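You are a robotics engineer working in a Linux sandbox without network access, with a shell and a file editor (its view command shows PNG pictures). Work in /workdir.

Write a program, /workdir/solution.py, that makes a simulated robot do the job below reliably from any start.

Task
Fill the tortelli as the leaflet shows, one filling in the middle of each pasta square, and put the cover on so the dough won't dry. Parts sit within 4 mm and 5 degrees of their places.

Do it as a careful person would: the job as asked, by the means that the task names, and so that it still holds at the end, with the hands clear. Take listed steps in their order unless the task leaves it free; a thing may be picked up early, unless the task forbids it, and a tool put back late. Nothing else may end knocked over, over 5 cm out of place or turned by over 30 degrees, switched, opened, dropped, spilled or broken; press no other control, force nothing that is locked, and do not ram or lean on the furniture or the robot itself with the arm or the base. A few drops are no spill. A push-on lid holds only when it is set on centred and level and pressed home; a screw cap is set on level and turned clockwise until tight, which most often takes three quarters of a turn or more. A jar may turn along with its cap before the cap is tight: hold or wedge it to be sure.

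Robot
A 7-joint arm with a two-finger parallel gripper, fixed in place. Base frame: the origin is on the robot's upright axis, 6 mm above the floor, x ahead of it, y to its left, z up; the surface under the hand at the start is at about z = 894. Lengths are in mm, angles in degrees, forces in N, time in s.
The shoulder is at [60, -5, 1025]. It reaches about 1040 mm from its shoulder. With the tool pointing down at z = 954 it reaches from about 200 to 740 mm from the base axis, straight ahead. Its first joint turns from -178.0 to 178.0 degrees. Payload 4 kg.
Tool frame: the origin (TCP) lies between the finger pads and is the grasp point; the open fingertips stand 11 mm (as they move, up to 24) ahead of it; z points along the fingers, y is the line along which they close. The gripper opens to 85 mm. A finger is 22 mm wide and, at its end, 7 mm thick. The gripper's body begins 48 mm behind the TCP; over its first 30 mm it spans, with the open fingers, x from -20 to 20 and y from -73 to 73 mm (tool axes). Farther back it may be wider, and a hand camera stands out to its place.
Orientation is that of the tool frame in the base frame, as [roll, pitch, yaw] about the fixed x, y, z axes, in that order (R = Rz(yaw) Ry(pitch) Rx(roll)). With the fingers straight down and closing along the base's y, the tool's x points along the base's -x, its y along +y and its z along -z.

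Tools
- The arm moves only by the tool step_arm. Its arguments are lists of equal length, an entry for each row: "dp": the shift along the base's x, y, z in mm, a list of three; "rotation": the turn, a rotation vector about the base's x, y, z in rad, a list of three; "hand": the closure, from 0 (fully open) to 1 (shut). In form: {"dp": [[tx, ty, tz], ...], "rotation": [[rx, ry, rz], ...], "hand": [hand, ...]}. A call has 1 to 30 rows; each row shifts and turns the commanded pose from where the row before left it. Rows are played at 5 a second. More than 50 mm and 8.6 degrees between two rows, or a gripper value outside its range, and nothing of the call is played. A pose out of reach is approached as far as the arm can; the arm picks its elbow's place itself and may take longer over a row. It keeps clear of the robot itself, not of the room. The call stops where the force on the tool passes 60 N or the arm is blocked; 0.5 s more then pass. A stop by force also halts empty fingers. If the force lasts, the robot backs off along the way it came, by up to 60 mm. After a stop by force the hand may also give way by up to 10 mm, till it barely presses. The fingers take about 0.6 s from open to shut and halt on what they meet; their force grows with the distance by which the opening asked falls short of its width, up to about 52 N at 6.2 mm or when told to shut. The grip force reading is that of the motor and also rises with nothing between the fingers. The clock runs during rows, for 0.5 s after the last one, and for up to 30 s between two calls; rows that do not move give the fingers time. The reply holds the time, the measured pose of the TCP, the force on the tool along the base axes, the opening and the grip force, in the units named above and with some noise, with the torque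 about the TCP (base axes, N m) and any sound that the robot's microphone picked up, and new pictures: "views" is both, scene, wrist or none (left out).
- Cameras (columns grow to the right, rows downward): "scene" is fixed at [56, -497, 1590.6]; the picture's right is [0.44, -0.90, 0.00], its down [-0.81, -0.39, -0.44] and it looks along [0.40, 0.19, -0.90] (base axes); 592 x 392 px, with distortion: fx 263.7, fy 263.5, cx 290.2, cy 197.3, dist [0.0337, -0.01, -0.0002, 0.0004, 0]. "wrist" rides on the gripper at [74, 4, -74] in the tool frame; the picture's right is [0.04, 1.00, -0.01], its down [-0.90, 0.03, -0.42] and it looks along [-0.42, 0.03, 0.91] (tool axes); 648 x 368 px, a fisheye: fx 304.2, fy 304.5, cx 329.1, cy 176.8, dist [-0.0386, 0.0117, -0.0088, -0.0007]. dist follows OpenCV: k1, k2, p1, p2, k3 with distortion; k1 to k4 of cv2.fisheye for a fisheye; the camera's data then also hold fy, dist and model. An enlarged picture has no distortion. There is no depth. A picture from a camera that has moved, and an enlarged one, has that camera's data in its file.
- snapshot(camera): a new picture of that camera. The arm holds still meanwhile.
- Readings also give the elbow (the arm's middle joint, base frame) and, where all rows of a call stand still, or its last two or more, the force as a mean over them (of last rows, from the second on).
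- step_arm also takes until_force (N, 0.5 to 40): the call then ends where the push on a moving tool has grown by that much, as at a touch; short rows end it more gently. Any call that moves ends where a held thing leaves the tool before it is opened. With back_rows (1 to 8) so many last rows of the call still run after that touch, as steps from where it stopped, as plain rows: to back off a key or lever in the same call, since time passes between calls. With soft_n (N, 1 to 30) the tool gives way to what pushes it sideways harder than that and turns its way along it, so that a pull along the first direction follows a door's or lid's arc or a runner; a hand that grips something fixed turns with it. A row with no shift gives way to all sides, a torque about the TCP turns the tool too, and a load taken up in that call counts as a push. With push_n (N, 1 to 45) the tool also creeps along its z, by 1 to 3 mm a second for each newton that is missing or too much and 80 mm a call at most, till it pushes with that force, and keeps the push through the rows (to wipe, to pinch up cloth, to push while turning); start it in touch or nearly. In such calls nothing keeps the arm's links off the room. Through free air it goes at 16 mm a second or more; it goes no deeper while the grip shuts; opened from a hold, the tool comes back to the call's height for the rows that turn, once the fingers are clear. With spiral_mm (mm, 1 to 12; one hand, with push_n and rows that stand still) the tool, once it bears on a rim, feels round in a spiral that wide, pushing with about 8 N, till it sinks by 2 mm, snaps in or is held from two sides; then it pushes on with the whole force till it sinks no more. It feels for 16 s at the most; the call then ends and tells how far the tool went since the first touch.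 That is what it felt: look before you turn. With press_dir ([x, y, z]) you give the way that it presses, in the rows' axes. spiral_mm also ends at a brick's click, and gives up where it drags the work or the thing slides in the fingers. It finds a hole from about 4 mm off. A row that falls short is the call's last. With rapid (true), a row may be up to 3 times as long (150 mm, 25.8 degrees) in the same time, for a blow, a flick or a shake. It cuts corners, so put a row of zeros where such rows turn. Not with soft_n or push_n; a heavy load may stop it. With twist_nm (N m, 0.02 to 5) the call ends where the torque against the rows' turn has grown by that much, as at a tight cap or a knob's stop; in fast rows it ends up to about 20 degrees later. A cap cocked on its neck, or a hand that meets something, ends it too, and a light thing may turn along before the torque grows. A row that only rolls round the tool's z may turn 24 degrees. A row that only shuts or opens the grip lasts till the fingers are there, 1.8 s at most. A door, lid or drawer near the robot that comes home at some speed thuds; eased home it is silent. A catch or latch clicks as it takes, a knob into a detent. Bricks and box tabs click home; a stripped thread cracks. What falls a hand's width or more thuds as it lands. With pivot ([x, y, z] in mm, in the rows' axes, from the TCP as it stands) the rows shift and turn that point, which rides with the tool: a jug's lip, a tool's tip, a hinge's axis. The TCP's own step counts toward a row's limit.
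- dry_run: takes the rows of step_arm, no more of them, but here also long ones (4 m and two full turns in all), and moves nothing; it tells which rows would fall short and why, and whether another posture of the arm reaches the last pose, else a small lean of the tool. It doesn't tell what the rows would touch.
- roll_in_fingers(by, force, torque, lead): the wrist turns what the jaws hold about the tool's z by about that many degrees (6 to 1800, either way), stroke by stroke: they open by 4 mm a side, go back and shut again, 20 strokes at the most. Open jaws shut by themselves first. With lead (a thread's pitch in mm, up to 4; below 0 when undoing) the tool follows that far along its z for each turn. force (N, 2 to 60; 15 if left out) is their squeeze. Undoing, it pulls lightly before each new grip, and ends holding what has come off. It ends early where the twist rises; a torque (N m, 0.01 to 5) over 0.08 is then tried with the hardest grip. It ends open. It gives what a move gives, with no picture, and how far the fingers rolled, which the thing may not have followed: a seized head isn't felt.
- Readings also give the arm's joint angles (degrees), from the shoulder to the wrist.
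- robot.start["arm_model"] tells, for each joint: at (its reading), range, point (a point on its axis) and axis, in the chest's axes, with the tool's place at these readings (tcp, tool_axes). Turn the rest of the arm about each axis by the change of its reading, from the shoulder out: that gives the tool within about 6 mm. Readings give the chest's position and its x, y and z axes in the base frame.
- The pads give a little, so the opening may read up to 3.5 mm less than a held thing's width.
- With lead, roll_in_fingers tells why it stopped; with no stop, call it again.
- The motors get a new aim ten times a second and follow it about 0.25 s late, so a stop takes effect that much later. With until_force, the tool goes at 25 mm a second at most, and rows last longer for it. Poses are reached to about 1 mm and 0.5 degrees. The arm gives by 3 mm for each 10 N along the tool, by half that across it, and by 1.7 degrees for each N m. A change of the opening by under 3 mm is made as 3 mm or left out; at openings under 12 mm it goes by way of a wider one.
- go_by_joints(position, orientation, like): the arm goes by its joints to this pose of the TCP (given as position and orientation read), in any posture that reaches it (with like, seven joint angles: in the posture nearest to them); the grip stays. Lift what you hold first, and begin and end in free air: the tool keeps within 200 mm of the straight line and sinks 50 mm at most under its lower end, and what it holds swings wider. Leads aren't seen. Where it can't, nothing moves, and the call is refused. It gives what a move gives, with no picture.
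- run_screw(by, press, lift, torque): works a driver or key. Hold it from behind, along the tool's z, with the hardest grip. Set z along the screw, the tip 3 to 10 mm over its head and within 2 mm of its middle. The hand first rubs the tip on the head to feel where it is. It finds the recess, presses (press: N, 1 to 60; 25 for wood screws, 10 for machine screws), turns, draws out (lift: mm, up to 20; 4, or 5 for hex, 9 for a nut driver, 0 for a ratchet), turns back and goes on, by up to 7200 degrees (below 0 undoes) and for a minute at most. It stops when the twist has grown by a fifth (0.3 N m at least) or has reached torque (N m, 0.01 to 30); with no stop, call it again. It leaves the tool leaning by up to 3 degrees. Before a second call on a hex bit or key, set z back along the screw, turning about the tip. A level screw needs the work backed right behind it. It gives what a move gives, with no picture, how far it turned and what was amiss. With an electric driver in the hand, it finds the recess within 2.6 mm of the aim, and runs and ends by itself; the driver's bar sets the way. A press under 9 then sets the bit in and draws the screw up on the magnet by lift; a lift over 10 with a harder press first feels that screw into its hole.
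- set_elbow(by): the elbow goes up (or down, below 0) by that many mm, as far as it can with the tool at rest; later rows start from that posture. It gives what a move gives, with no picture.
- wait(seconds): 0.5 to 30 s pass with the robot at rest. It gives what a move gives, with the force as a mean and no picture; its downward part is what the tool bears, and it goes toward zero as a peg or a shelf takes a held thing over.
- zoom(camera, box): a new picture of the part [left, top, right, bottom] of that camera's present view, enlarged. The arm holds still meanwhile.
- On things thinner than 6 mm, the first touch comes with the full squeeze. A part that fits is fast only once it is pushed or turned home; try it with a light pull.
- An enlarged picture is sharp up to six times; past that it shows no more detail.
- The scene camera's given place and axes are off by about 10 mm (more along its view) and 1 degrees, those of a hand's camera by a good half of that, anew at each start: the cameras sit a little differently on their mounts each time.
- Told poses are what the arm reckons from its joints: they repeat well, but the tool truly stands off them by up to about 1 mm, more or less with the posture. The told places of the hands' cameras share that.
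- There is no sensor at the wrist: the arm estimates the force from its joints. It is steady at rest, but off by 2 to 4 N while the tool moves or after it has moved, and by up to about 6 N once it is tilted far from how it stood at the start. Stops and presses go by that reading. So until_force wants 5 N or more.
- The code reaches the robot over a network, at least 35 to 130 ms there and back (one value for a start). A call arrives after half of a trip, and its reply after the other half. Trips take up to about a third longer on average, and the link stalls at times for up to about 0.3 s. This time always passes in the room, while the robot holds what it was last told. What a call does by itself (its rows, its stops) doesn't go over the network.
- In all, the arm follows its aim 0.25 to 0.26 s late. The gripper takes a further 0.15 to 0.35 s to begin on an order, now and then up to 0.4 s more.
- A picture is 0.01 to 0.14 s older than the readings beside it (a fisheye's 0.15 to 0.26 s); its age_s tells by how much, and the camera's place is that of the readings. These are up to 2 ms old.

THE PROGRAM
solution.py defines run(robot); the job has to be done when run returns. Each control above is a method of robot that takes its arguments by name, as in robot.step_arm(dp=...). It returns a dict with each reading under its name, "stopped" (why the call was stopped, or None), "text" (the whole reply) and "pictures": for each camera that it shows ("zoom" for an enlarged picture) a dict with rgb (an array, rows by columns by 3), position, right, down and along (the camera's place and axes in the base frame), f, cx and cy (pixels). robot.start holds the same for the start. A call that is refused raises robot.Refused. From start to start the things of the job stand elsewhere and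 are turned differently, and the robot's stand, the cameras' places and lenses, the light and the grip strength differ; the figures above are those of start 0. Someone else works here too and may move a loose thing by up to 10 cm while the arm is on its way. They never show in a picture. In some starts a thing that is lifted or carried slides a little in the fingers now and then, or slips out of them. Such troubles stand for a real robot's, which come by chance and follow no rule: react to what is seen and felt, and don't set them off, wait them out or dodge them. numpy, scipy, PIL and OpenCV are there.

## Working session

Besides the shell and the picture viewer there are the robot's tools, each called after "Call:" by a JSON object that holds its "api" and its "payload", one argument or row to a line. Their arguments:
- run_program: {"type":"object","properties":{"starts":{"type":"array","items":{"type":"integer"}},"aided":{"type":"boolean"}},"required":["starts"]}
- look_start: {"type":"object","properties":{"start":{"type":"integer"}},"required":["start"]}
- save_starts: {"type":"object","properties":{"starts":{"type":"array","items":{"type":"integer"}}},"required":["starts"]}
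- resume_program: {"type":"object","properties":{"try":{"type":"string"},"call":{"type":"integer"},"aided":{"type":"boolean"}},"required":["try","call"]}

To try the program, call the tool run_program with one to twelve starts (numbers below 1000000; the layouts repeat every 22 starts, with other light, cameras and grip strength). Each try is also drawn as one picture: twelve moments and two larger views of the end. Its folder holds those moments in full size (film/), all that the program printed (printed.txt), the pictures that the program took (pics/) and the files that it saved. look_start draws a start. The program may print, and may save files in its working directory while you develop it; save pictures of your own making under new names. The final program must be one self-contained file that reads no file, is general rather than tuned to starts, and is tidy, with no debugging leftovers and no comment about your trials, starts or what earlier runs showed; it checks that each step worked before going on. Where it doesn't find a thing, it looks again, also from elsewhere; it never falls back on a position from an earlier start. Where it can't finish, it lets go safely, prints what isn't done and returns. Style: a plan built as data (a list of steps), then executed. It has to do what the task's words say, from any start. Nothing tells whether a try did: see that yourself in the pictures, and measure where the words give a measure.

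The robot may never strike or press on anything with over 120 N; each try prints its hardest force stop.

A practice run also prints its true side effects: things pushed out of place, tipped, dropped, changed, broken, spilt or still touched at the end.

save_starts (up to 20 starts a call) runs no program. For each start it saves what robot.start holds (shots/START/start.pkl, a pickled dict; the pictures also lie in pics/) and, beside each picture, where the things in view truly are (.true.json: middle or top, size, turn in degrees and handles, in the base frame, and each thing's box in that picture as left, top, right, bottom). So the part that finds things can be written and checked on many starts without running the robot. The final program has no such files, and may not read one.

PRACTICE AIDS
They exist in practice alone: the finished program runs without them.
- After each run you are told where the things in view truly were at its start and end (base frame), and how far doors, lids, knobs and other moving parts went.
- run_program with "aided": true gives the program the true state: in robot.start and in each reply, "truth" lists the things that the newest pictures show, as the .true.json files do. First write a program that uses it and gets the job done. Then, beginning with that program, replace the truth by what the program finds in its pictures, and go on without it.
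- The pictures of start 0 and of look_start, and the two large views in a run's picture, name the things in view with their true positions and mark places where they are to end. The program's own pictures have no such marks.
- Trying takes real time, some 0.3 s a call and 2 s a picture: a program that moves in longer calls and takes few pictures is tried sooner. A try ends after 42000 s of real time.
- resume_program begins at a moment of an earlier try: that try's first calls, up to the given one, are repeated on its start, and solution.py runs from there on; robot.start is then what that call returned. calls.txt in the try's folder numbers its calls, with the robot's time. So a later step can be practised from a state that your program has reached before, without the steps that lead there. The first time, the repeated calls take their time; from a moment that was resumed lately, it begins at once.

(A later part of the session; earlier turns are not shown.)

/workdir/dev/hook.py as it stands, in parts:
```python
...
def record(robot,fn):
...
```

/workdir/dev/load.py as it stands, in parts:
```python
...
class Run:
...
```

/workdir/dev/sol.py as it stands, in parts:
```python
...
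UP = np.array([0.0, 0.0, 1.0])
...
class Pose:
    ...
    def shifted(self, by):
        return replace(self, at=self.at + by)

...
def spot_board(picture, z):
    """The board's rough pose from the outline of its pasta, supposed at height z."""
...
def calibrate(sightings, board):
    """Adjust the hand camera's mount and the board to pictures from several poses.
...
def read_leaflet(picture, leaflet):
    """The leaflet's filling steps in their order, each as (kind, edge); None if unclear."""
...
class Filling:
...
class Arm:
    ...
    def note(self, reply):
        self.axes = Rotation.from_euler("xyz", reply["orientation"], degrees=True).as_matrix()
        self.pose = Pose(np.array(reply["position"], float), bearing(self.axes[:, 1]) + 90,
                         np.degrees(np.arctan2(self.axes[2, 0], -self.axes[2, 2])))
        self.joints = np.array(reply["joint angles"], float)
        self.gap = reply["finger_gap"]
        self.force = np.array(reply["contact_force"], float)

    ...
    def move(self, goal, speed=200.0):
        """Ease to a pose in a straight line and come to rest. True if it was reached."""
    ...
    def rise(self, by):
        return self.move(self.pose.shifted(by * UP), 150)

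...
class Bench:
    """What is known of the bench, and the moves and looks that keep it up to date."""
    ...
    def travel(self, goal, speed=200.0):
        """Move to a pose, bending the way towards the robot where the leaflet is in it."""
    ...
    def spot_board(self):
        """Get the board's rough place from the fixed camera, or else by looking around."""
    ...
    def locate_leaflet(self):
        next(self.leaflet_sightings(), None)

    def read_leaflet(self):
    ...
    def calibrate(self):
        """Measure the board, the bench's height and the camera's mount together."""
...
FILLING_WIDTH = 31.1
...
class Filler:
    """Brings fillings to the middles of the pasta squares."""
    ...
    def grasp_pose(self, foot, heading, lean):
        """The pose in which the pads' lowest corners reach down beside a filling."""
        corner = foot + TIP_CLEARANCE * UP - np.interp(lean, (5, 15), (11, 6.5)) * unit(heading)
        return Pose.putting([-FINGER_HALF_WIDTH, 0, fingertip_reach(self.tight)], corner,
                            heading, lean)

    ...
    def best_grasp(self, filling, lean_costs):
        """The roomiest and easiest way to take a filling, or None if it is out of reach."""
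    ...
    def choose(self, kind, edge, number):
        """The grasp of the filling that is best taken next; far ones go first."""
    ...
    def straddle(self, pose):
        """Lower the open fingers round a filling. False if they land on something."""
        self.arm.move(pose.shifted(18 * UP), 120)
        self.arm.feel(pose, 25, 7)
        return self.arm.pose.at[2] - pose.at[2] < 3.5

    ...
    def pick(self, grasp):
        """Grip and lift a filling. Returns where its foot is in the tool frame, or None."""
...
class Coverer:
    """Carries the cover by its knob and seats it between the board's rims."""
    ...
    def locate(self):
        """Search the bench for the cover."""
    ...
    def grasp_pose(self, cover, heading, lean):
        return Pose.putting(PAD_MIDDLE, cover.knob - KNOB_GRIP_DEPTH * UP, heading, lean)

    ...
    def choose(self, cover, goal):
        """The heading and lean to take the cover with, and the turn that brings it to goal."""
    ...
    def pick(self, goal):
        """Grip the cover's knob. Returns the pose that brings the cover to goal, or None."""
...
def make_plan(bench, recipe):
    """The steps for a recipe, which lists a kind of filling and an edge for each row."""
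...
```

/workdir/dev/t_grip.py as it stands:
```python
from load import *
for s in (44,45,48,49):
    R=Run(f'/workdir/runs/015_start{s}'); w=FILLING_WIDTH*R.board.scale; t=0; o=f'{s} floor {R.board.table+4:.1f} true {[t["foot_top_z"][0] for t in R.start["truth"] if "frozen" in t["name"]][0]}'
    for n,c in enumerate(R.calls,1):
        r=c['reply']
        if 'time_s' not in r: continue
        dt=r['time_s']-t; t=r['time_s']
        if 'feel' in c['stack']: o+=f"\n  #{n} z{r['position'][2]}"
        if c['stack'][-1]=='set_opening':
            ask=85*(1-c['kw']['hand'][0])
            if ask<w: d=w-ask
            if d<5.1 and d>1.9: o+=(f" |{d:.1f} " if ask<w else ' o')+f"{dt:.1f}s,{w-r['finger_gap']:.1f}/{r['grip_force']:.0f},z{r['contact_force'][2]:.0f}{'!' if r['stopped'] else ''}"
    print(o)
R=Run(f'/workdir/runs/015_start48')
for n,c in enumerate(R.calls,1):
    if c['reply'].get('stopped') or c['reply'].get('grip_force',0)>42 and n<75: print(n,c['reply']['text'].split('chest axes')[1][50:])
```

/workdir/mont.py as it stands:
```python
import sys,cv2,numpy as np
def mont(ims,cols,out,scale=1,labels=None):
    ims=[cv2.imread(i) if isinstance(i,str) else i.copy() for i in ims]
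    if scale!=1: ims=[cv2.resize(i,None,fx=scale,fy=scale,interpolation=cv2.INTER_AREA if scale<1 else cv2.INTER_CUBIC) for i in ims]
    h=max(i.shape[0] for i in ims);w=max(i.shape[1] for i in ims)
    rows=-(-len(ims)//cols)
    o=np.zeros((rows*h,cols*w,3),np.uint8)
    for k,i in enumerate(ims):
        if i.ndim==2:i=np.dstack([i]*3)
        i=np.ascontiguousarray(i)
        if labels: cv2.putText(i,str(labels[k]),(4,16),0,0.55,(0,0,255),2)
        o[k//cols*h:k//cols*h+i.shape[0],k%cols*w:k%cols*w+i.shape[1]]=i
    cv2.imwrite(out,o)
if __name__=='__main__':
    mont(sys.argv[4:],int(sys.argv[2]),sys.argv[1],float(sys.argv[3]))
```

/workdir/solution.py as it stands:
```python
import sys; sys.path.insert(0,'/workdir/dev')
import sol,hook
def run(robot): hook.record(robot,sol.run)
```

```bash
cd /workdir && cat runs/017_start45/out.txt; echo; cat runs/016_start45/solution.py; cat runs/016_start45/out.txt | cut -c1-400; echo; cat runs/014_start45/solution.py; cat runs/014_start45/printed.txt | cut -c1-400 | head -30; head -3 runs/017_start45/calls.txt; cd dev; python t_grip.py | cut -c1-900
```

```text
932 932.9 27 1.3:27.6/12 1.4:28.0/7 1.5:27.6/12 1.6:27.6/9 1.1:28.0/6 1.6:27.6/12 1.5:27.6/11 1.4:28.0/6 1.6:27.3/11 1.6:27.3/11 1.4:27.3/12 1.6:27.3/11 1.2:27.3/11 1.2:27.3/11
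932 931.3 25 1.9:24.8/0! 1.3:24.8/0 1.2:24.8/0 1.3:24.8/0 1.4:24.5/0 1.6:25.5/0 1.4:25.5/0 1.2:25.2/0 1.3:25.2/0 1.4:25.2/0 1.3:25.2/1 1.4:25.2/0 1.4:25.2/0 1.4:25.2/0
930.5 930.3 27 1.4:27.3/1 1.3:27.3/0 1.2:27.3/0 1.4:27.3/0 1.4:27.3/0 1.4:27.3/0 1.4:27.3/0 1.4:27.3/0 1.4:27.3/0 1.4:27.3/0 1.2:27.6/0 1.3:27.3/0
930.5 930.3 25 1.3:25.5/0 1.2:25.2/0 1.3:25.2/0 1.2:25.2/0 1.4:25.2/0 1.4:25.2/0 1.2:25.2/0 1.3:24.8/0 1.4:24.8/0 1.3:24.8/0 1.2:24.8/0 1.3:24.8/0
929 929.1 27 1.4:26.9/0 1.4:26.2/0 1.4:26.9/0 1.2:26.9/0 1.5:26.9/0 1.4:26.9/0 1.3:26.9/0 1.4:26.9/0 1.3:26.9/0 1.4:26.2/0
928 928.1 27 1.2:26.2/0 1.3:26.9/0 1.4:26.9/0 1.3:27.3/0 1.4:27.3/0 1.1:27.3/0 1.4:27.6/0 1.3:27.6/0 1.2:27.3/0 1.4:27.3/0

import numpy as np,pickle
def run(robot):
    T=[0.0]; S=[1]; D={}
    def go(gaps,move=0):
        n=len(gaps); S[0]*=-1
        r=robot.step_arm(dp=[[0,0,move*S[0]]]*n,rotation=[[0,0,0]]*n,hand=[1-g/85 for g in gaps])
        dt=r['time_s']-T[0]; T[0]=r['time_s']; return f"{dt:.1f}:{r['finger_gap']:.1f}"+('!' if r['stopped'] else '')+(f"/{r['grip_force']:.0f}" if r['grip_force']>1 else '')
    def wait():
        r=robot.wait(seconds=0.5); T[0]=r['time_s']; return f">{r['finger_gap']:.1f}"
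    f=open('out.txt','w')
    for name,gaps,move in (('still1',[28],0),('still2',[28,28],0),('move1',[28],2),('move2',[28,28],2),('move3',[28,28,28],2),('ramp',[34,31,28],2)):
        o=[]
        for i in range(24):
            go([37,37]); wait(); o.append(go(gaps,move)+wait())
        print(name,*o,file=f)
still1 1.0:28.3>28.3 1.2:28.3>28.3 1.0:28.3>28.3 1.2:28.3>28.3 1.2:28.3>28.3 1.4:28.3>28.3 1.2:28.3>28.3 1.2:28.3>28.3 1.2:28.3>28.3 1.1:28.3>28.3 1.2:28.3>28.3 1.2:28.3>28.3 1.0:28.3>28.3 1.2:28.3>28.3 1.2:28.3>28.3 1.2:28.3>28.3 1.1:28.3>28.3 1.2:28.3>28.3 1.2:28.3>28.3 1.2:28.3>28.3 1.2:28.3>28.3 1.2:28.3>28.3 1.2:27.6>27.6 1.4:27.6>27.6
still2 1.4:28.0>27.6 1.4:28.0>27.6 1.4:28.0>28.0 1.2:28.0>28.0 1.2:28.0>28.0 1.4:28.0>28.0 1.3:28.0>28.0 1.3:28.0>27.6 1.4:27.6>27.6 1.4:27.6>27.6 1.4:27.6>27.6 1.4:27.6>27.6 1.2:28.3>28.3 1.5:27.6>27.6 1.4:27.6>27.6 1.3:27.6>27.6 1.3:27.6>27.6 1.3:27.6>27.6 1.3:27.6>27.6 1.4:27.6>27.6 1.4:27.6>27.6 1.2:27.6>27.6 1.2:27.6>27.6 1.2:27.6>28.0
move1 1.3:28.0>27.6 1.3:27.6>28.0 1.3:28.0>28.0 1.3:27.6>27.6 1.3:28.0>27.6 1.3:27.6>27.6 1.3:28.0>27.6 1.3:28.0>28.0 1.3:28.0>27.6 1.3:28.0>27.6 1.2:28.0>28.0 1.3:28.0>28.0 1.3:28.0>28.0 1.3:28.0>28.0 1.3:28.0>28.0 1.3:28.0>28.0 1.3:28.0>28.0 1.3:28.0>27.6 1.2:28.0>28.0 1.2:28.0>28.0 1.3:28.0>28.0 1.3:27.6>28.0 1.3:27.6>27.6 1.3:27.6>27.6
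move2 1.5:28.0>27.6 1.5:28.0>28.0 1.0:28.0>28.0 1.5:28.0>28.0 1.5:28.0>28.0 1.5:28.0>28.0 1.0:28.0>28.0 1.5:28.0>28.0 0.9:28.0>28.0 1.0:28.0>28.0 1.0:28.0>28.0 1.5:28.0>28.0 1.5:28.0>28.0 1.2:28.0>28.0 0.9:28.0>28.0 1.6:28.0>28.0 1.2:28.0>28.0 1.1:28.0>28.0 1.4:28.0>28.0 1.1:28.0>28.0 1.4:28.0>28.0 1.2:28.0>28.0 1.0:28.0>28.0 1.2:28.0>28.0
move3 1.0:28.0>28.0 1.2:28.0>28.0 1.2:28.0>28.0 1.2:28.3>28.0 1.5:28.3>28.3 1.2:28.3>28.3 1.2:28.0>28.3 1.1:28.0>28.3 1.2:28.0>28.0 1.1:28.3>28.3 1.1:28.3>28.3 1.2:28.3>28.0 1.2:28.0>28.0 1.4:28.3>28.3 1.1:28.0>28.3 1.6:28.3>28.0 1.1:28.0>28.3 1.1:28.0>28.3 1.1:28.0>28.0 1.1:28.0>28.0 1.2:28.0>28.0 1.2:28.0>28.0 1.2:28.0>28.0 1.2:28.0>28.0
ramp 1.2:27.6>28.0 1.1:28.0>28.0 1.1:27.6>27.6 1.1:27.6>27.6 1.1:27.6>27.6 1.2:28.0>28.0 1.2:28.0>28.0 1.6:28.0>28.0 1.1:28.0>28.0 1.1:28.0>28.0 1.1:28.0>28.0 1.2:27.6>27.6 1.2:27.6>27.6 1.2:27.6>27.6 1.2:28.0>28.3 1.2:28.3>28.0 1.2:28.3>28.3 1.2:28.3>28.3 1.2:28.0>28.0 1.2:28.0>28.3 1.2:28.3>28.3 1.2:28.0>28.0 1.1:28.0>28.0 1.1:27.6>27.6

import numpy as np
def run(robot):
    def go(gap,n=1,dz=0):
        r=robot.step_arm(dp=[[0,0,dz/n]]*n,rotation=[[0,0,0]]*n,hand=[1-gap/85]*n); print(gap,'t',r['time_s'],'z',r['position'][2],'gap',r['finger_gap'],'F',r['grip_force'],r['contact_force'],r['stopped'] or ''); return r
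    print(robot.start['position'])
    for g in (33,29.5,29.5,36,28.5,28.5,28.5,36,27.5,27.5,27.5,36,26.5,26.5,26.5,36,25.5,25.5,25.5,36): go(g)
[635.7, 168.7, 928.0]
33 t 69.6 z 929.1 gap 33.2 F 0.0 [-0.7, -1.0, -0.4] 
29.5 t 70.8 z 929.0 gap 29.0 F 0.8 [-0.5, -0.9, -0.2] 
29.5 t 71.6 z 929.0 gap 29.0 F 0.8 [-0.7, -1.1, -0.6] 
36 t 72.8 z 929.1 gap 36.0 F 0.1 [-0.8, -1.0, -0.3] 
28.5 t 73.9 z 929.1 gap 28.7 F 3.6 [-0.6, -1.0, -0.1] 
28.5 t 74.7 z 929.1 gap 28.7 F 3.2 [-0.7, -0.9, -0.1] 
28.5 t 75.5 z 929.1 gap 28.7 F 3.3 [-0.5, -1.1, -0.2] 
36 t 76.9 z 928.7 gap 36.4 F 0.1 [-0.4, -1.2, 1.2] 
27.5 t 78.0 z 928.9 gap 28.3 F 5.7 [-0.4, -1.2, 1.4] 
27.5 t 78.8 z 928.9 gap 28.3 F 5.1 [-0.4, -1.2, 1.6] 
27.5 t 79.6 z 928.9 gap 28.3 F 5.3 [-0.3, -1.0, 1.5] 
36 t 80.8 z 928.9 gap 36.0 F 0.2 [-0.3, -1.2, 1.1] 
26.5 t 81.9 z 929.1 gap 27.3 F 11.3 [-0.3, -1.0, 1.5] 
26.5 t 82.7 z 929.1 gap 27.3 F 11.1 [-0.2, -1.0, 1.7] 
26.5 t 83.5 z 929.1 gap 27.3 F 11.5 [-0.3, -1.0, 1.7] 
36 t 84.6 z 928.1 gap 36.4 F 0.0 [0.3, -0.3, 1.3] 
25.5 t 85.8 z 928.5 gap 27.3 F 10.0 [0.2, -0.2, 1.7] 
25.5 t 86.6 z 928.5 gap 27.3 F 10.3 [0.3, -0.1, 1.8] 
25.5 t 87.4 z 928.5 gap 27.3 F 9.8 [0.3, -0.2, 1.8] 
36 t 88.3 z 928.3 gap 36.4 F 0.1 [0.3, -0.1, 1.3] 
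1 0.1 s snapshot
2 8.7 s go_by_joints
3 9.8 s wait
44 floor 898.8 true 898.0
  #32 z925.0 |2.0 1.4s,1.2/3,z-0 o1.4s,-6.2/0,z-0 |2.5 1.5s,1.9/6,z-0 o1.2s,-7.1/0,z-0 |3.0 1.4s,1.9/6,z-0 o1.4s,-6.8/0,z-0 |3.5 1.4s,1.9/7,z-0 o1.4s,-6.8/0,z-0 |4.0 1.4s,2.2/11,z-0 o1.4s,-5.9/0,z-0 |5.0 1.4s,2.5/14,z-0 o1.4s,-6.8/0,z0
  #65 z926.5 |2.0 1.2s,1.2/5,z1 o1.4s,-6.2/0,z1 |2.5 1.4s,1.2/6,z1 o1.5s,-7.1/0,z1 |3.0 1.4s,1.2/7,z1 o1.4s,-6.8/0,z1 |3.5 1.7s,0.6/0,z1 o1.4s,-6.8/0,z1 |4.0 1.4s,4.0/0,z0 o1.4s,-6.8/0,z0 |5.0 1.4s,4.9/1,z1 o1.4s,-7.1/0,z0
  #90 z924.6 |2.0 1.2s,1.9/2,z0 o1.2s,-6.2/0,z0 |2.5 1.2s,2.2/5,z0 o1.4s,-6.8/0,z0 |3.0 1.4s,2.2/5,z1 o1.4s,-6.2/0,z0 |3.5 1.2s,2.2/7,z1 o1.5s,-6.2/0,z0 |4.0 1.4s,2.5/8,z1 o1.2s,-6.2/0,z0 |5.0 1.4s,2.5/12,z1 o1.4s,-6.8/0,z0
45 floor 902.4 true 903.0
  #32 z929.0 |2.0 1.4s,1.4/2,z2 o1.4s,-6.7/0,z2 |2.5 1.5s,1.8/4,z3 o1.2s,-6.7/0,z2 |3.0 1.4s,2.1/5,z2 o1.3s,-6.7/0,z3 |3.5 1.6s,2.1/6,z2 o1.4s,-6.3/0,z2 |4.0 1.8s,3.9/0,z2! o1.2s,-6.3/0,z2
  #51 z928.4 |2.0 1.4s,1.4/4,z0 o1.2s,-7.0/0,z0 |2.5 1.2s,2.5/9,z0 o1.3s,-6.7/0,z-0 |3.0 1.4s,2.1/6,z0 o1.2s,-6.3/0,z0 |3.5 1.4s,2.1/8,z1 o1.4s,-6.3/0,z-1 |4.0 1.3s,2.8/11,z-1 o1.4s,-6.3/0,z0 |5.0 1.9s,5.3/0,z1! o1.3s,-6.7/0,z1
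  #72 z928.5 |2.0 1.4s,1.4/4,z2 o1.4s,-6.3/0,z1 |2.5 1.6s,1.8/6,z2 o1.3s,-7.0/0,z2 |3.0 1.4s,1.8/6,z2 o1.2s,-6.7/0,z1 |3.5 1.8s,2.8/0,z3! o1.3s,-7.0/0,z3
48 floor 907.4 true 908.0
  #31 z933.8 |2.0 1.4s,1.6/1,z-2 o1.2s,-6.6/0,z-1 |2.5 1.4s,1.8/3,z-1 o1.3s,-7.0/0,z-2 |3.0 1.2s,1.8/5,z-1 o1.4s,-6.6/0,z-1 |3.5 2.1s,2.2/7,z-2! o1.0s,-6.1/0,z-2
  #48 z934.4 |2.0 1.3s,1.1/5,z-0 o1.4s,-6.6/0,z-0 |2.5 1.4s,1.1/6,z-0 o1.4s,-6.1/0,z-0 |3.0 2.0s,-7.0/0,z-0! o1.5s,-7.0/0,z-0
  #63 z933.4 |2.0 1.2s,1.1/3,z-0 o1.4s,-6.6/0,z-1 |2.5 1.2s,5.5/43,z-2 o1.2s,-7.0/0,z-2 |3.0 1.3s,3.1/0,z-2 o1.4s,-7.0/0,z-2 |3.5 1.2s,3.1/0,z-2 o1.4s,-7.0/0,z-2 |4.0 1.2s,4.0/2,z-2 o1.2s,-7.0/0,z-2 |5.0 1.4s,4.2/3,z-2 o1.3s,-6.6/0,z-2
49 floor 901.1 true 901.0
  #32 z927.2 |2.0 1.3s,1.2/4,z1 o1.4s,-6.6/0,z1 |2.5 1.3s,1.5/4,z1 o1.4s,-6.2/0,z0 |3.0 1.4s,1.5/6,z1 o1.3s,-7.0/0,z0 |3.5 1.9s,1.5/7,z1 o1.1s,-7.0/0,z0 |4.0 1.4s,1.9/11,z1 o1.2s,-6.2/0,z0 |5.0 1.3s,1.9/12,z1 o1.2s,-7.0/0,z0
  #65 z926.9 |2.0 1.4s,1.5/3,z-0 o1.4s,-6.2/0,z-0 |2.5 1.3s,1.9/4,z-0 o1.4s,-7.0/0,z-0 |3.0 1.3s,1.9/5,z-0 o1.2s,-6.6/0,z-0 |3.5 1.4s,1.9/6,z-0 o1.3s,-6.6/0,z-0 |4.0 1.7s,2.3/11,z-0 o1.2s,-7.0/0,z-0 |5.0 1.3s,2.6/14,z0 o1.4s,-6.6/0,z-0
  #98 z927.2 |2.0 1.4s,1.2/5,z0 o1.3s,-6.6/0,z0 |2.5 1.2s,1.2/6,z0 o1.1s,-6.2/0,z0 |3.0 1.2s,1.5/6,z0 o1.3s,-7.0/0,z0 |3.5 2.3s,-6.6/0,z0! o1.1s,-6.6/0,z0
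42 0]]
stopped in row 2: the held thing left the tool; the commanded pose is now the measured one
57 0]]
stopped in row 2: the held thing left the tool; the commanded pose is now the measured one
70 0]]
```

```bash
cd /workdir/dev && cat > t_grip2.py <<'E'
from load import *
for path in sorted(glob.glob('/workdir/runs/0[01]*_start*')):
    if not any(k in path for k in sys.argv[1:]): continue
    try: R=Run(path)
    except Exception: continue
    if not R.notes: continue
    w=FILLING_WIDTH*R.board.scale; t=0; o=path[-11:]+f' w{w:.1f}'; last=85; on=False
    for n,c in enumerate(R.calls,1):
        r=c['reply']
        if 'time_s' not in r: continue
        dt=r['time_s']-t; t=r['time_s']
        if c['name']!='step_arm': continue
        ask=85*(1-c['kw']['hand'][0])
        if 5<ask<w:
            if last>w: o+=f"\n #{n} d{w-ask:.0f} {dt:.1f}s"
            o+=f" {w-r['finger_gap']:.1f}/{r['grip_force']:.0f}{'!' if r['stopped'] and 'left' in r['stopped'] else ''}"
        last=ask
    print(o)
E
python t_grip2.py 013_start45 013_start34
```

```text
013_start34 w30.8
 #32 d5 1.6s 2.0/14 1.7/16 2.0/13 2.0/13 2.0/13
 #45 d5 1.4s 1.7/13 1.7/13 2.3/12 2.3/12 2.3/12
 #58 d5 1.3s 1.7/15 1.7/15 1.7/15 2.0/13 2.0/13
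 #71 d5 1.4s 1.7/12 1.7/12 2.0/11 2.0/10 2.0/11
 #85 d9 1.9s 7.9/3! 8.8/0
 #94 d5 1.3s 2.0/12 2.0/13 2.3/12 2.3/12 2.3/11
 #107 d5 1.4s 2.0/12 2.0/11 2.0/12 2.0/12 2.0/12
 #120 d5 1.3s 1.7/12 1.7/12 1.7/11 1.7/11 1.7/11
 #133 d5 1.5s 2.3/11 2.3/11 2.3/10 2.3/12 2.3/11
 #146 d5 1.4s 2.3/11 2.3/12 2.3/11 2.3/11 2.3/11
 #159 d5 1.3s 1.7/12 1.7/12 1.7/12 1.7/13 1.7/12
013_start45 w30.0
 #33 d5 1.3s 4.5/15
 #40 d5 1.6s 4.1/11
 #47 d5 1.8s 5.5/0!
 #54 d5 1.4s 3.8/9 3.8/8 3.8/8 3.8/8 3.8/8
 #71 d5 1.4s 2.7/12 2.7/12 2.7/12 2.7/12 2.7/12
 #84 d5 2.0s 4.8/0!
 #95 d5 1.6s 4.5/14
 #103 d5 1.4s 4.1/6
 #111 d5 1.6s 4.1/12
 #118 d5 1.4s 3.1/8 3.1/8 3.1/8 3.1/8 3.8/8
```

```bash
cd /workdir && cat runs/015_start48/solution.py; grep -vE '^[0-9]+ ' runs/015_start47/log.txt | head; cat runs/015_start47/log.txt | cut -c1-150 | head -50
```

```text
import sys; sys.path.insert(0,'/workdir/dev')
import sol,hook,numpy as np
from sol import *
def exp(robot):
    b=Bench(robot); b.board=b.spot_board(); b.locate_leaflet(); b.calibrate(); sol.make_plan(b,b.read_leaflet()); f=Filler(b); a=b.arm
    for kind,edge in(('spinach','green'),('chickpea','ochre'),('spinach','green')):
        try:
            for _ in range(3):
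                g=f.choose(kind,edge,3)
                if f.approach(g): break
        except GiveUp as e: print('X',e); continue
        f.straddle(f.grasp_pose(g.filling.foot,g.heading,g.lean)); o=f'X {kind[:4]} w{f.width:.1f} l{g.lean}:'
        for d in (1,1.5,2,2.5,3,3.5,4,5,6,7,8,10,14,30):
            a.set_opening(max(0,f.width-d)); r=robot.calls[-1]['reply']; o+=f" {d}:{f.width-a.gap:.1f}/{r['grip_force']:.0f}"
            a.set_opening(f.wide)
            if r['stopped']: o+='!'; break
        print(o); a.rise(50); b.fillings.remove(g.filling); f.failed+=[replace(g,heading=h) for h in range(0,180,10)]
def run(robot): hook.record(robot,exp)
Traceback (most recent call last):
  File "/workdir/dev/hook.py", line 26, in record
    with contextlib.redirect_stdout(spy.log): fn(spy)
                                              ~~^^^^^
  File "solution.py", line 5, in exp
    b=Bench(robot); b.board=b.spot_board(); b.locate_leaflet(); b.calibrate(); sol.make_plan(b,b.read_leaflet()); f=Filler(b); a=b.arm
                                                                ~~~~~~~~~~~^^
  File "/workdir/dev/sol.py", line 1177, in calibrate
    raise GiveUp("the board can't be measured")
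sol.GiveUp: the board can't be measured
1 spot_board/scene
2 leaflet_sightings/overlook/swing/turn_joints t7.6 p[517.3,-386.0,1277.2] q[-36,4,5,84,-1,37,0] F[-1.1,1.4,-0.7] g85.3 
3 locate_leaflet/leaflet_sightings/overlook/rest t8.7 p[517.2,-386.0,1277.1] q[-36,4,5,84,-1,37,0] F[-1.1,1.4,-0.6] g85.3 
4 locate_leaflet/leaflet_sightings/look
5 view/travel/move/play t10.5 p[517.1,-367.1,1119.2] q[-38,20,1,74,0,61,-2] F[0.3,0.5,-1.4] g85.3 
6 calibrate/look
7 view/travel/move/play t12.1 p[481.2,-338.4,1072.6] q[-37,8,2,108,4,25,-5] F[-1.6,0.1,-1.8] g85.3 
8 calibrate/look
9 view/travel/move/play t15.3 p[515.7,-454.0,1028.9] q[-65,52,-28,37,-2,91,83] F[-0.6,-0.1,0.2] g85.3 
10 calibrate/look
11 view/travel/move/play t18.4 p[545.4,-386.1,979.5] q[-39,34,-1,73,1,57,-2] F[-0.1,-1.1,0.1] g85.3 
12 calibrate/look
13 view/travel/move/play t21.5 p[612.6,-366.3,1029.4] q[-16,55,26,28,3,96,-82] F[-0.4,-1.2,-0.6] g85.3 
14 calibrate/look
15 view/travel/move/play t24.6 p[567.6,-402.3,1044.1] q[-37,47,3,35,-2,93,0] F[-2.2,-0.7,-0.9] g85.3 
16 calibrate/look
17 calibrate/spot_board/scene
18 view/travel/move/play t26.4 p[517.0,-367.8,1119.4] q[-37,20,3,74,-1,62,0] F[-2.6,0.0,-1.5] g85.3 
19 calibrate/look
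20 view/travel/move/play t28.0 p[481.7,-337.8,1072.9] q[-34,8,4,108,3,25,-5] F[-0.2,-0.1,-1.9] g85.3 
21 calibrate/look
22 view/travel/move/play t31.3 p[514.7,-452.9,1030.1] q[-65,52,-29,38,-3,91,83] F[0.1,-1.2,0.2] g85.3 
23 calibrate/look
24 view/travel/move/play t34.4 p[544.1,-387.1,980.2] q[-40,35,-2,72,1,58,-1] F[-0.9,-1.2,-0.2] g85.3 
25 calibrate/look
26 view/travel/move/play t37.5 p[613.1,-365.7,1030.2] q[-16,55,26,29,4,96,-82] F[-0.5,-0.4,0.2] g85.3 
27 calibrate/look
28 view/travel/move/play t40.6 p[566.6,-401.7,1044.6] q[-38,47,3,35,-2,93,0] F[-0.6,-1.3,0.7] g85.3 
29 calibrate/look
30 calibrate/spot_board/scene
31 view/travel/move/play t42.4 p[517.1,-367.3,1119.8] q[-38,20,1,74,1,62,-2] F[-1.2,-1.2,-1.7] g85.3 
32 calibrate/look
33 view/travel/move/play t43.9 p[481.1,-338.9,1073.3] q[-37,8,2,107,4,25,-5] F[-1.7,0.1,-2.7] g85.3 
34 calibrate/look
35 view/travel/move/play t47.2 p[514.4,-452.7,1030.2] q[-65,52,-28,37,-3,91,83] F[-1.0,-1.1,-2.4] g85.3 
36 calibrate/look
37 view/travel/move/play t50.3 p[543.0,-387.3,980.3] q[-40,34,-1,73,1,58,-1] F[-0.7,-0.9,-1.2] g85.3 
38 calibrate/look
39 view/travel/move/play t53.3 p[612.6,-366.0,1030.6] q[-17,55,26,27,3,97,-82] F[-1.4,0.2,0.1] g85.3 
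40 calibrate/look
41 view/travel/move/play t56.4 p[567.9,-402.1,1045.3] q[-38,47,3,36,-3,92,0] F[-0.5,-0.3,-0.3] g85.3 
42 calibrate/look
43 calibrate/spot_board/scene
Traceback (most recent call last):
  File "/workdir/dev/hook.py", line 26, in record
    with contextlib.redirect_stdout(spy.log): fn(spy)
                                              ~~^^^^^
  File "solution.py", line 5, in exp
    b=Bench(robot); b.board=b.spot_board(); b.locate_leaflet(); b.calibrate(); sol.make_plan(b,b.read_leaflet()); f=Filler(b); a=b.arm
                                                                ~~~~~~~~~~~^^
```

```bash
cd /workdir && cat > solution.py <<'E'
import sys; sys.path.insert(0,'/workdir/dev')
import sol,hook,numpy as np
from sol import *
def exp(robot):
    b=Bench(robot); b.board=b.spot_board(); b.locate_leaflet(); b.calibrate(); sol.make_plan(b,b.read_leaflet()); f=Filler(b); a=b.arm
    try: f.choose('spinach','green',3)
    except GiveUp: pass
    b.fillings=[Filling('spinach',np.array([*t['centre'][:2],b.table+4])) for t in robot.start['truth'] if 'frozen' in t['name']]
    raw=robot._r; T=[0]; S=[1]; w=f.width
    def go(gaps,move=0):
        n=len(gaps); S[0]*=-1 if move else 1
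        r=raw.step_arm(dp=[[0,0,move*S[0]/n]]*n,rotation=[[0,0,0]]*n,hand=[1-g/85 for g in gaps]); r['dt']=r['time_s']-T[0]; T[0]=r['time_s']; a.note(r); return r
    def wait():
        r=raw.wait(seconds=0.5); r['dt']=0; T[0]=r['time_s']; return r
    M=dict(s1d3=([3],0),s1d5=([5],0),m1d3=([3],.5),m1d5=([5],.5),m3d4=([4]*3,.9),s2d2=([2,2],0),ramp=([-3.5,-0.4,3],.9))
    bad={k:0 for k in M}; cnt={k:0 for k in M}; out=open('out.txt','w')
    for fl in list(b.fillings):
        g=f.best_grasp(fl,{l:0.4*l for l in range(0,51,5)})
        if g is None or g.slide or g.cost>70: continue
        a.opening=f.wide; pose=f.grasp_pose(fl.foot+UP,g.heading,g.lean)
        if not b.travel(pose.shifted(45*UP)) or not f.straddle(pose): a.rise(45); continue
        broken=False
        for rep in range(5):
            for k,(ds,mv) in M.items():
                if bad[k]>=3 or broken: continue
                d=ds[-1]; rs=[go([w-x for x in ds],mv),wait()]; rs.append(go([w-d]*3,0.6)); cnt[k]+=1
                odd=any(r['stopped'] for r in rs) or any(abs(r['grip_force']-5.7*(r['finger_gap']-w+d))>4.5 or (d>2 and r['grip_force']<1.2) for r in rs[1:]) or rs[0]['grip_force']>20
                broken=d>2 and rs[-1]['grip_force']<1.2 and rs[-1]['finger_gap']<w
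                bad[k]+=odd
                print('ODD' if odd else 'ok',k,*[f"{r['dt']:.1f}s,{w-r['finger_gap']:.1f}/{r['grip_force']:.0f}{'!' if r['stopped'] else ''}" for r in rs],'BROKE'*broken,file=out,flush=True)
                go([f.wide]*2)
            if abs(a.pose.at[2]-pose.at[2])>1: a.move(pose)
        print('--',file=out); a.rise(50)
        if min(cnt[k] for k in M if bad[k]<3 or k=='s2d2')>=25: break
    print('SUM',{k:(int(bad[k]),cnt[k]) for k in M},file=out); out.close()
def run(robot): hook.record(robot,exp)
E
```

```text
(no output)
```

Call:
{"api": "run_program", "payload": {
  "starts": [45,48,49],
  "aided": true
}}

```text
start 45: the program ran to its end; ended at 64 s after 42 calls; force stops 0; side effects: the hand isn't clear of tt chickpea; picture: runs/018_start45/film.png
truly, at the start (base frame, mm): lined tortelli board middle [582.0, -128.0, 906.0], turned 2.0 degrees; frozen chickpea filling middle [573.0, 233.0, 914.0], turned -134.0 degrees; frozen chickpea filling middle [548.0, 185.0, 914.0], turned 118.0 degrees; frozen chickpea filling middle [584.0, 158.0, 914.0], turned 110.0 degrees; frozen chickpea filling middle [639.0, 236.0, 914.0], turned 38.0 degrees; frozen chickpea filling middle [520.0, 152.0, 914.0], turned -57.0 degrees; frozen spinach filling middle [468.0, 149.0, 914.0], turned 72.0 degrees; frozen spinach filling middle [709.0, 220.0, 914.0], turned -49.0 degrees; frozen spinach filling middle [717.0, 153.0, 914.0], turned 83.0 degrees; frozen spinach filling middle [635.0, 169.0, 914.0], turned 77.0 degrees; frozen spinach filling middle [477.0, 222.0, 914.0], turned -142.0 degrees; clear pasta cover middle [696.0, -452.0, 932.0], turned 5.0 degrees; filling tray middle [589.0, 182.0, 905.0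], turned -84.0 degrees
truly, at the end (base frame, mm): lined tortelli board middle [582.0, -128.0, 906.0], turned 2.0 degrees; frozen chickpea filling middle [573.0, 232.0, 914.0], turned -134.0 degrees; frozen chickpea filling middle [548.0, 185.0, 914.0], turned 118.0 degrees; frozen chickpea filling middle [584.0, 158.0, 914.0], turned 110.0 degrees; frozen chickpea filling middle [639.0, 236.0, 914.0], turned 38.0 degrees; frozen chickpea filling middle [520.0, 152.0, 914.0], turned -57.0 degrees; frozen spinach filling middle [468.0, 149.0, 914.0], turned 72.0 degrees; frozen spinach filling middle [709.0, 220.0, 914.0], turned -49.0 degrees; frozen spinach filling middle [717.0, 153.0, 914.0], turned 83.0 degrees; frozen spinach filling middle [635.0, 169.0, 914.0], turned 77.0 degrees; frozen spinach filling middle [477.0, 222.0, 914.0], turned -142.0 degrees; clear pasta cover middle [696.0, -452.0, 932.0], turned 5.0 degrees; filling tray middle [589.0, 182.0, 905.0], turned -84.0 degrees; black top knob middle [535.0, 350.0, 913.0], turned -79.0 degrees; wooden cross handle middle [670.0, 373.0, 907.0], turned -68.0 degrees; thumb nut middle [594.0, 424.0, 908.0], turned -112.0 degrees
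EXC TypeError("can't multiply sequence by non-int of type 'numpy.bool'")

start 48: the program ran to its end; ended at 115 s after 87 calls; force stops 0; side effects: tt chickpea broken; the hand isn't clear of tt chickpea; picture: runs/018_start48/film.png
truly, at the start (base frame, mm): lined tortelli board middle [507.0, -418.0, 912.0], turned -22.0 degrees; frozen chickpea filling middle [629.0, -45.0, 920.0], turned 143.0 degrees; frozen chickpea filling middle [565.0, -153.0, 920.0], turned -72.0 degrees; frozen chickpea filling middle [729.0, -126.0, 920.0], turned 48.0 degrees; frozen chickpea filling middle [679.0, -50.0, 920.0], turned 85.0 degrees; frozen chickpea filling middle [627.0, -115.0, 920.0], turned 66.0 degrees; frozen spinach filling middle [529.0, -122.0, 920.0], turned -147.0 degrees; frozen spinach filling middle [563.0, -89.0, 920.0], turned 68.0 degrees; frozen spinach filling middle [677.0, -129.0, 920.0], turned -129.0 degrees; frozen spinach filling middle [743.0, -78.0, 920.0], turned -143.0 degrees; frozen spinach filling middle [508.0, -82.0, 920.0], turned 7.0 degrees; clear pasta cover middle [553.0, -686.0, 939.0], turned 2.0 degrees
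truly, at the end (base frame, mm): lined tortelli board middle [507.0, -418.0, 912.0], turned -22.0 degrees; frozen chickpea filling middle [629.0, -45.0, 920.0], turned 145.0 degrees; frozen chickpea filling middle [565.0, -153.0, 920.0], turned -72.0 degrees; frozen chickpea filling middle [729.0, -126.0, 920.0], turned 48.0 degrees; frozen chickpea filling middle [679.0, -50.0, 920.0], turned 85.0 degrees; frozen chickpea filling middle [627.0, -115.0, 920.0], turned 66.0 degrees; frozen spinach filling middle [529.0, -122.0, 920.0], turned -147.0 degrees; frozen spinach filling middle [563.0, -89.0, 920.0], turned 68.0 degrees; frozen spinach filling middle [677.0, -129.0, 920.0], turned -129.0 degrees; frozen spinach filling middle [743.0, -78.0, 920.0], turned -143.0 degrees; frozen spinach filling middle [508.0, -82.0, 920.0], turned 7.0 degrees; clear pasta cover middle [553.0, -686.0, 939.0], turned 2.0 degrees; filling tray middle [631.0, -101.0, 910.0], turned -87.0 degrees; black top knob middle [553.0, 15.0, 917.0], turned -149.0 degrees; wooden cross handle middle [638.0, 93.0, 913.0], turned -135.0 degrees; thumb nut middle [579.0, 158.0, 912.0], turned -145.0 degrees
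EXC TypeError("can't multiply sequence by non-int of type 'numpy.bool'")

start 49: the program ran to its end; ended at 79 s after 58 calls; force stops 0; side effects: tt spinach broken; the hand isn't clear of tt spinach; picture: runs/018_start49/film.png
truly, at the start (base frame, mm): lined tortelli board middle [516.0, -335.0, 904.0], turned -82.0 degrees; frozen spinach filling middle [649.0, 49.0, 913.0], turned 131.0 degrees; frozen spinach filling middle [513.0, -65.0, 913.0], turned -10.0 degrees; frozen spinach filling middle [574.0, -36.0, 913.0], turned -11.0 degrees; frozen spinach filling middle [603.0, 33.0, 913.0], turned -139.0 degrees; frozen spinach filling middle [658.0, 4.0, 913.0], turned 74.0 degrees; frozen chickpea filling middle [423.0, -9.0, 913.0], turned 65.0 degrees; frozen chickpea filling middle [514.0, 2.0, 913.0], turned -27.0 degrees; frozen chickpea filling middle [560.0, 30.0, 913.0], turned 151.0 degrees; frozen chickpea filling middle [617.0, -19.0, 913.0], turned -15.0 degrees; frozen chickpea filling middle [460.0, -84.0, 913.0], turned -147.0 degrees; clear pasta cover middle [691.0, -664.0, 931.0], turned 24.0 degrees; black top knob middle [474.0, 151.0, 911.0], turned -44.0 degrees; thumb nut middle [464.0, 222.0, 904.0], turned -39.0 degrees; filling tray middle [561.0, -3.0, 903.0], turned -69.0 degrees; wooden cross handle middle [574.0, 229.0, 905.0], turned -73.0 degrees
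truly, at the end (base frame, mm): lined tortelli board middle [516.0, -335.0, 904.0], turned -82.0 degrees; frozen spinach filling middle [649.0, 49.0, 913.0], turned 132.0 degrees; frozen spinach filling middle [513.0, -65.0, 913.0], turned -10.0 degrees; frozen spinach filling middle [574.0, -36.0, 913.0], turned -11.0 degrees; frozen spinach filling middle [603.0, 33.0, 913.0], turned -139.0 degrees; frozen spinach filling middle [659.0, 2.0, 913.0], turned 75.0 degrees; frozen chickpea filling middle [423.0, -9.0, 913.0], turned 65.0 degrees; frozen chickpea filling middle [514.0, 2.0, 913.0], turned -27.0 degrees; frozen chickpea filling middle [560.0, 30.0, 913.0], turned 151.0 degrees; frozen chickpea filling middle [617.0, -19.0, 913.0], turned -15.0 degrees; frozen chickpea filling middle [460.0, -84.0, 913.0], turned -147.0 degrees; clear pasta cover middle [691.0, -664.0, 931.0], turned 24.0 degrees; filling tray middle [561.0, -3.0, 903.0], turned -69.0 degrees; wooden cross handle middle [574.0, 229.0, 905.0], turned -73.0 degrees; black top knob middle [474.0, 151.0, 911.0], turned -44.0 degrees; press head middle [655.0, 288.0, 953.0], turned -87.0 degrees
EXC TypeError("can't multiply sequence by non-int of type 'numpy.bool'")
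```

```bash
cd /workdir && for s in 45 48 49; do echo == $s; cat runs/018_start$s/out.txt; tail -4 runs/018_start$s/calls.txt; done; sed -i "s/'BROKE'\*broken/'BROKE' if broken else ''/" solution.py
```

```text
== 45
ODD s1d3 51.5s,2.8/12 0.0s,2.8/12 1.2s,2.8/12 
ODD s1d5 1.4s,4.6/14 0.0s,4.6/15 1.2s,4.6/14 
39 60.4 s step_arm
40 61.5 s step_arm
41 62.6 s wait
42 63.8 s step_arm
== 48
ok s1d3 49.3s,1.8/12 0.0s,1.8/11 1.2s,1.8/11 
ODD s1d5 1.2s,1.8/13 0.0s,1.8/13 1.2s,1.8/13 
ok m1d3 1.0s,1.6/6 0.0s,1.6/6 1.2s,1.6/6 
ok m1d5 1.2s,2.2/15 0.0s,2.2/14 1.2s,2.2/14 
ok m3d4 1.4s,1.8/10 0.0s,1.8/10 1.2s,1.8/11 
ok s2d2 1.3s,1.1/2 0.0s,1.1/2 1.2s,1.1/3 
ok ramp 1.2s,1.6/8 0.0s,1.6/7 1.2s,1.6/7 
ok s1d3 2.3s,1.6/8 0.0s,1.6/8 1.2s,1.6/8 
ok s1d5 1.0s,2.2/15 0.0s,2.2/15 1.2s,2.2/15 
ok m1d3 1.2s,1.8/7 0.0s,1.8/7 1.2s,1.8/7 
ok m1d5 1.1s,2.2/15 0.0s,2.2/15 1.2s,2.2/15 
ok m3d4 1.4s,1.8/11 0.0s,1.8/10 1.2s,1.8/11 
ok s2d2 1.4s,1.1/3 0.0s,1.1/3 1.2s,1.1/3 
84 112.0 s step_arm
85 113.4 s step_arm
86 114.5 s wait
87 115.0 s step_arm
== 49
ok s1d3 47.1s,1.4/7 0.0s,1.4/7 1.2s,1.4/8 
ok s1d5 1.2s,1.8/16 0.0s,1.8/16 1.1s,1.8/15 
ok m1d3 1.0s,1.4/7 0.0s,1.4/7 1.2s,1.4/7 
ok m1d5 1.4s,1.8/15 0.0s,1.8/16 1.1s,1.8/15 
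ok m3d4 1.6s,1.4/11 0.0s,1.8/11 1.1s,1.8/11 
ODD s2d2 1.8s,1.8/0! 0.0s,1.4/0 1.2s,1.4/0 
55 75.5 s step_arm
56 76.9 s step_arm
57 78.0 s wait
58 79.1 s step_arm
```

```bash
cd /workdir && grep -n 'pick/' runs/013_start45/log.txt | tail -5 | cut -c1-200; grep -n KNOB_PROFILE -A2 src/f_cover.py | head; python - <<'E'
import sys; sys.path.insert(0,'dev')
from load import *
R=Run('/workdir/runs/013_start45')
print([ (k) for k in R.calls[3]['reply']]); print(R.calls[32]['reply']['text'])
E
```

```text
735:628 pick/travel/move/play t978.3 p[692.6,-451.1,1020.8] q[-39,50,-2,42,-5,62,14] F[1.1,-1.1,0.6] g85.0 
736:629 execute/put_on/pick/zoom
738:630 put_on/pick/move/play t979.8 p[692.1,-450.8,994.0] q[-39,50,-3,46,-5,57,14] F[1.8,-2.3,2.5] g85.0 
739:631 put_on/pick/feel/play t981.6 p[693.1,-451.8,966.0] q[-38,51,-2,49,-4,53,14] F[1.7,-2.3,1.5] g55.3 
740:632 execute/put_on/pick/set_opening t983.4 p[693.4,-451.9,967.3] q[-38,51,-2,49,-4,53,14] F[1.7,-1.7,3.9] g27.6 
8:KNOB_PROFILE = np.array([[depth, KNOB_RADIUS] for depth in np.linspace(1.1, 11.8, 8)]
9-                        + [[24.4, 12.3]])
10-
--
43:    depths, radii = KNOB_PROFILE.T * scale
44-
45-    def misses(place):
['stopped', 'text', 'taken', 'truth', 'pictures']
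time_s: 49.9
position: [707.8, 219.7, 929.8]
orientation: [-179.8, -5.1, 18.5]
contact_force: [0.0, -2.7, 3.2]
mean force: [0.18, -2.51, 2.92]
wrist_torque: [0.29, 0.02, 0.15]
finger_gap: 25.5
grip_force: 15.3
joint angles: [15.4, 55.3, -10.4, 40.4, 8.7, 79.8, -3.6]
elbow: [394.1, 86.0, 1264.9]
joints allow a turn about the tool's z of: [180.0, -190.0]
chest position: [-0.0, -0.1, 1024.9]
chest axes: [[1.0, 0.0, 0.0], [0.0, 1.0, 0.0], [0.0, 0.0, 1.0]]
```

```bash
cd /workdir && grep 'put_on/pick/' runs/013_start34/log.txt | cut -c1-170; grep 'draw_near/pick/' runs/013_start34/log.txt | cut -c1-170; grep -n 'KNOB_RADIUS.*=' src/f_cover.py; grep 'pick/' runs/011_start0/log.txt | tail -3 | cut -c1-170
```

```text
186 execute/put_on/pick/zoom
187 put_on/pick/move/play t249.8 p[734.7,-469.0,997.3] q[-24,60,21,27,-3,66,-29] F[1.0,-0.3,1.2] g85.2 
188 put_on/pick/feel/play t251.6 p[735.0,-469.8,968.8] q[-24,60,20,33,-3,60,-29] F[0.9,-0.1,0.6] g55.2 
189 execute/put_on/pick/set_opening t253.6 p[734.8,-469.8,968.9] q[-24,59,20,33,-3,60,-29] F[0.5,0.3,1.2] g28.5 
4:COVER_TOP, KNOB_TOP, KNOB_RADIUS = 42.0, 68.3, 14.3
```

```bash
cd /workdir && cat > solution.py <<'E'
import numpy as np
def run(robot):
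    T=[robot.start['time_s']]
    def go(gaps):
        n=len(gaps)
        r=robot.step_arm(dp=[[0,0,0]]*n,rotation=[[0,0,0]]*n,hand=[1-g/85 for g in gaps])
        dt=r['time_s']-T[0]; T[0]=r['time_s']; return f"{dt:.1f}:{r['finger_gap']:.1f}/{r['grip_force']:.0f}"+('!' if r['stopped'] else '')
    f=open('out.txt','w')
    for name,wide,stages in (('A',36,[[26,26]]),('B',36,[[26]]),('C',36,[[31],[27]]),('D',55,[[26]]),('E',36,[[28]]),('F',36,[[29]])):
        o=[]
        for i in range(20):
            go([wide]*2); o.append('>'.join(go(s) for s in stages))
        print(name,*o,file=f)
E
```

```text
(no output)
```

Call:
{"api": "resume_program", "payload": {
  "try": "013_start34",
  "call": 188
}}

```text
start 34: the program ran to its end; ended at 580 s after 260 calls; force stops 0; side effects: the hand isn't clear of tt cover; picture: runs/019_start34/film.png
truly, at the start (base frame, mm): lined tortelli board middle [648.0, -136.0, 907.0], turned -92.0 degrees; frozen chickpea filling middle [716.0, 223.0, 915.0], turned 91.0 degrees; frozen chickpea filling middle [577.0, 168.0, 915.0], turned 154.0 degrees; frozen chickpea filling middle [529.0, 154.0, 915.0], turned -47.0 degrees; frozen chickpea filling middle [646.0, 258.0, 915.0], turned 158.0 degrees; frozen chickpea filling middle [662.0, 214.0, 915.0], turned -74.0 degrees; frozen spinach filling middle [609.0, 220.0, 915.0], turned 163.0 degrees; frozen spinach filling middle [686.0, 285.0, 915.0], turned -105.0 degrees; frozen spinach filling middle [622.0, 178.0, 915.0], turned -140.0 degrees; frozen spinach filling middle [488.0, 204.0, 915.0], turned 163.0 degrees; frozen spinach filling middle [552.0, 217.0, 915.0], turned 140.0 degrees; clear pasta cover middle [737.0, -476.0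, 933.0], turned 9.0 degrees; filling tray middle [618.0, 200.0, 906.0], turned -68.0 degrees; black top knob middle [541.0, 377.0, 913.0], turned -144.0 degrees
truly, at the end (base frame, mm): lined tortelli board middle [648.0, -136.0, 907.0], turned -92.0 degrees; frozen chickpea filling middle [610.0, -270.0, 918.0], turned 47.0 degrees; frozen chickpea filling middle [615.0, -68.0, 918.0], turned 129.0 degrees; frozen chickpea filling middle [617.0, -2.0, 918.0], turned -65.0 degrees; frozen chickpea filling middle [613.0, -134.0, 918.0], turned -179.0 degrees; frozen chickpea filling middle [612.0, -202.0, 918.0], turned -120.0 degrees; frozen spinach filling middle [678.0, -271.0, 918.0], turned 78.0 degrees; frozen spinach filling middle [684.0, -70.0, 918.0], turned 150.0 degrees; frozen spinach filling middle [678.0, -205.0, 918.0], turned 177.0 degrees; frozen spinach filling middle [685.0, -2.0, 918.0], turned 134.0 degrees; frozen spinach filling middle [680.0, -136.0, 918.0], turned 96.0 degrees; clear pasta cover middle [737.0, -476.0, 933.0], turned 8.0 degrees; tortelli leaflet middle [886.0, -124.0, 1024.0], turned -91.0 degrees
```

```bash
cd /workdir && cat runs/019_start34/out.txt
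```

```text
A 1.6:28.5/19 1.5:28.5/19 1.5:28.5/19 1.5:28.5/18 1.5:28.5/18 1.6:28.5/18 1.6:28.5/19 1.6:28.5/18 1.2:28.5/19 1.4:28.5/18 1.4:28.5/18 1.6:28.5/19 1.5:28.5/18 1.5:28.5/19 1.3:28.5/18 1.5:28.5/19 1.6:28.5/18 1.2:28.5/19 1.6:28.5/18 1.6:28.5/18
B 1.0:28.5/18 1.4:28.5/18 1.0:28.5/19 1.4:28.5/19 1.4:28.5/18 1.4:28.5/18 1.0:28.5/18 1.1:28.5/18 1.3:28.5/19 1.3:28.5/18 1.3:28.5/18 1.3:28.5/18 1.3:28.5/19 1.0:28.5/19 1.0:28.5/18 1.0:28.5/18 1.4:28.5/18 1.0:28.5/18 1.3:28.5/18 1.3:28.5/18
C 1.1:31.3/0>1.0:28.5/18 1.2:31.3/0>0.9:28.5/3 1.2:31.3/0>1.2:28.5/3 1.1:31.3/0>1.3:28.5/4 1.0:31.3/0>1.2:28.5/3 0.9:31.3/0>1.3:28.5/4 0.9:31.3/0>1.3:28.5/3 1.0:31.3/0>1.2:28.5/3 1.1:31.3/0>1.3:28.5/3 1.0:31.3/0>1.3:28.5/3 1.4:31.3/0>1.2:28.5/2 1.1:31.3/0>1.3:28.5/3 1.0:31.3/0>1.2:28.5/4 1.2:31.3/0>1.2:28.5/3 1.1:31.3/0>1.3:28.5/3 1.0:31.3/0>1.2:28.5/3 1.0:31.3/0>1.2:28.5/4 0.9:31.3/0>1.3:28.5/3 1.0:31.3/0>1.2:28.5/4 0.9:31.3/0>1.3:28.5/4
D 1.4:28.5/19 1.4:28.5/18 1.4:28.5/19 1.6:28.5/18 1.1:28.5/19 1.5:28.5/19 1.1:28.5/18 1.2:28.5/19 1.4:28.5/18 1.4:28.5/18 1.4:28.5/18 1.4:28.5/19 1.4:28.5/19 1.4:28.5/18 1.5:28.5/19 1.3:28.5/18 1.1:28.5/19 1.3:28.5/19 1.4:28.5/18 1.6:28.5/18
E 1.0:28.5/0 1.0:28.5/0 0.9:28.5/0 1.2:28.5/0 1.1:28.5/0 1.1:28.5/0 1.1:28.5/0 1.1:28.5/0 1.1:28.5/0 1.2:28.5/0 1.2:28.5/0 1.2:28.5/0 1.2:28.5/0 1.2:28.5/0 1.2:28.5/0 1.1:28.5/0 1.1:28.5/0 1.1:28.5/0 1.2:28.5/0 1.0:28.5/0
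F 1.2:29.4/0 1.2:29.4/0 1.2:29.4/0 1.2:29.4/0 1.2:29.4/0 0.9:29.4/0 1.1:29.4/0 1.1:29.4/0 1.1:29.1/0 1.0:29.1/0 1.0:29.1/0 1.2:29.1/0 1.0:29.1/0 1.0:29.1/0 1.1:29.1/0 1.1:29.1/0 1.1:29.1/0 0.9:29.1/0 1.0:29.1/0 1.0:29.1/0
```

```bash
cd /workdir && cat > solution.py <<'E'
import sys; sys.path.insert(0,'/workdir/dev')
import sol,hook,numpy as np
from sol import *
class Done(Exception): pass
def exp(robot):
    b=Bench(robot); b.board=b.spot_board(); b.locate_leaflet(); b.calibrate(); sol.make_plan(b,b.read_leaflet()); c=Coverer(b); a=b.arm
    raw=robot._r; T=[0]
    def go(gaps):
        n=len(gaps)
        r=raw.step_arm(dp=[[0,0,0]]*n,rotation=[[0,0,0]]*n,hand=[1-g/85 for g in gaps])
        dt=r['time_s']-T[0]; T[0]=r['time_s']; a.note(r); return f"{dt:.1f}:{r['finger_gap']:.1f}/{r['grip_force']:.0f}"+('!' if r['stopped'] else '')
    def so(opening):
        f=open('out.txt','w'); go([0,0]); w=a.gap
        for name,wide,stages in (('A',w+7,[[w-3]*2]),('C',w+7,[[w+1],[w-3]])):
            o=[]
            for i in range(30):
                go([wide]*2); o.append([go(s) for s in stages][-1])
            print(name,*o,file=f,flush=True)
        raise Done
    c.cover=c.locate(); a.set_opening=so
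    try: c.pick(c.cover)
    except Done: pass
def run(robot): hook.record(robot,exp)
E
```

```text
(no output)
```

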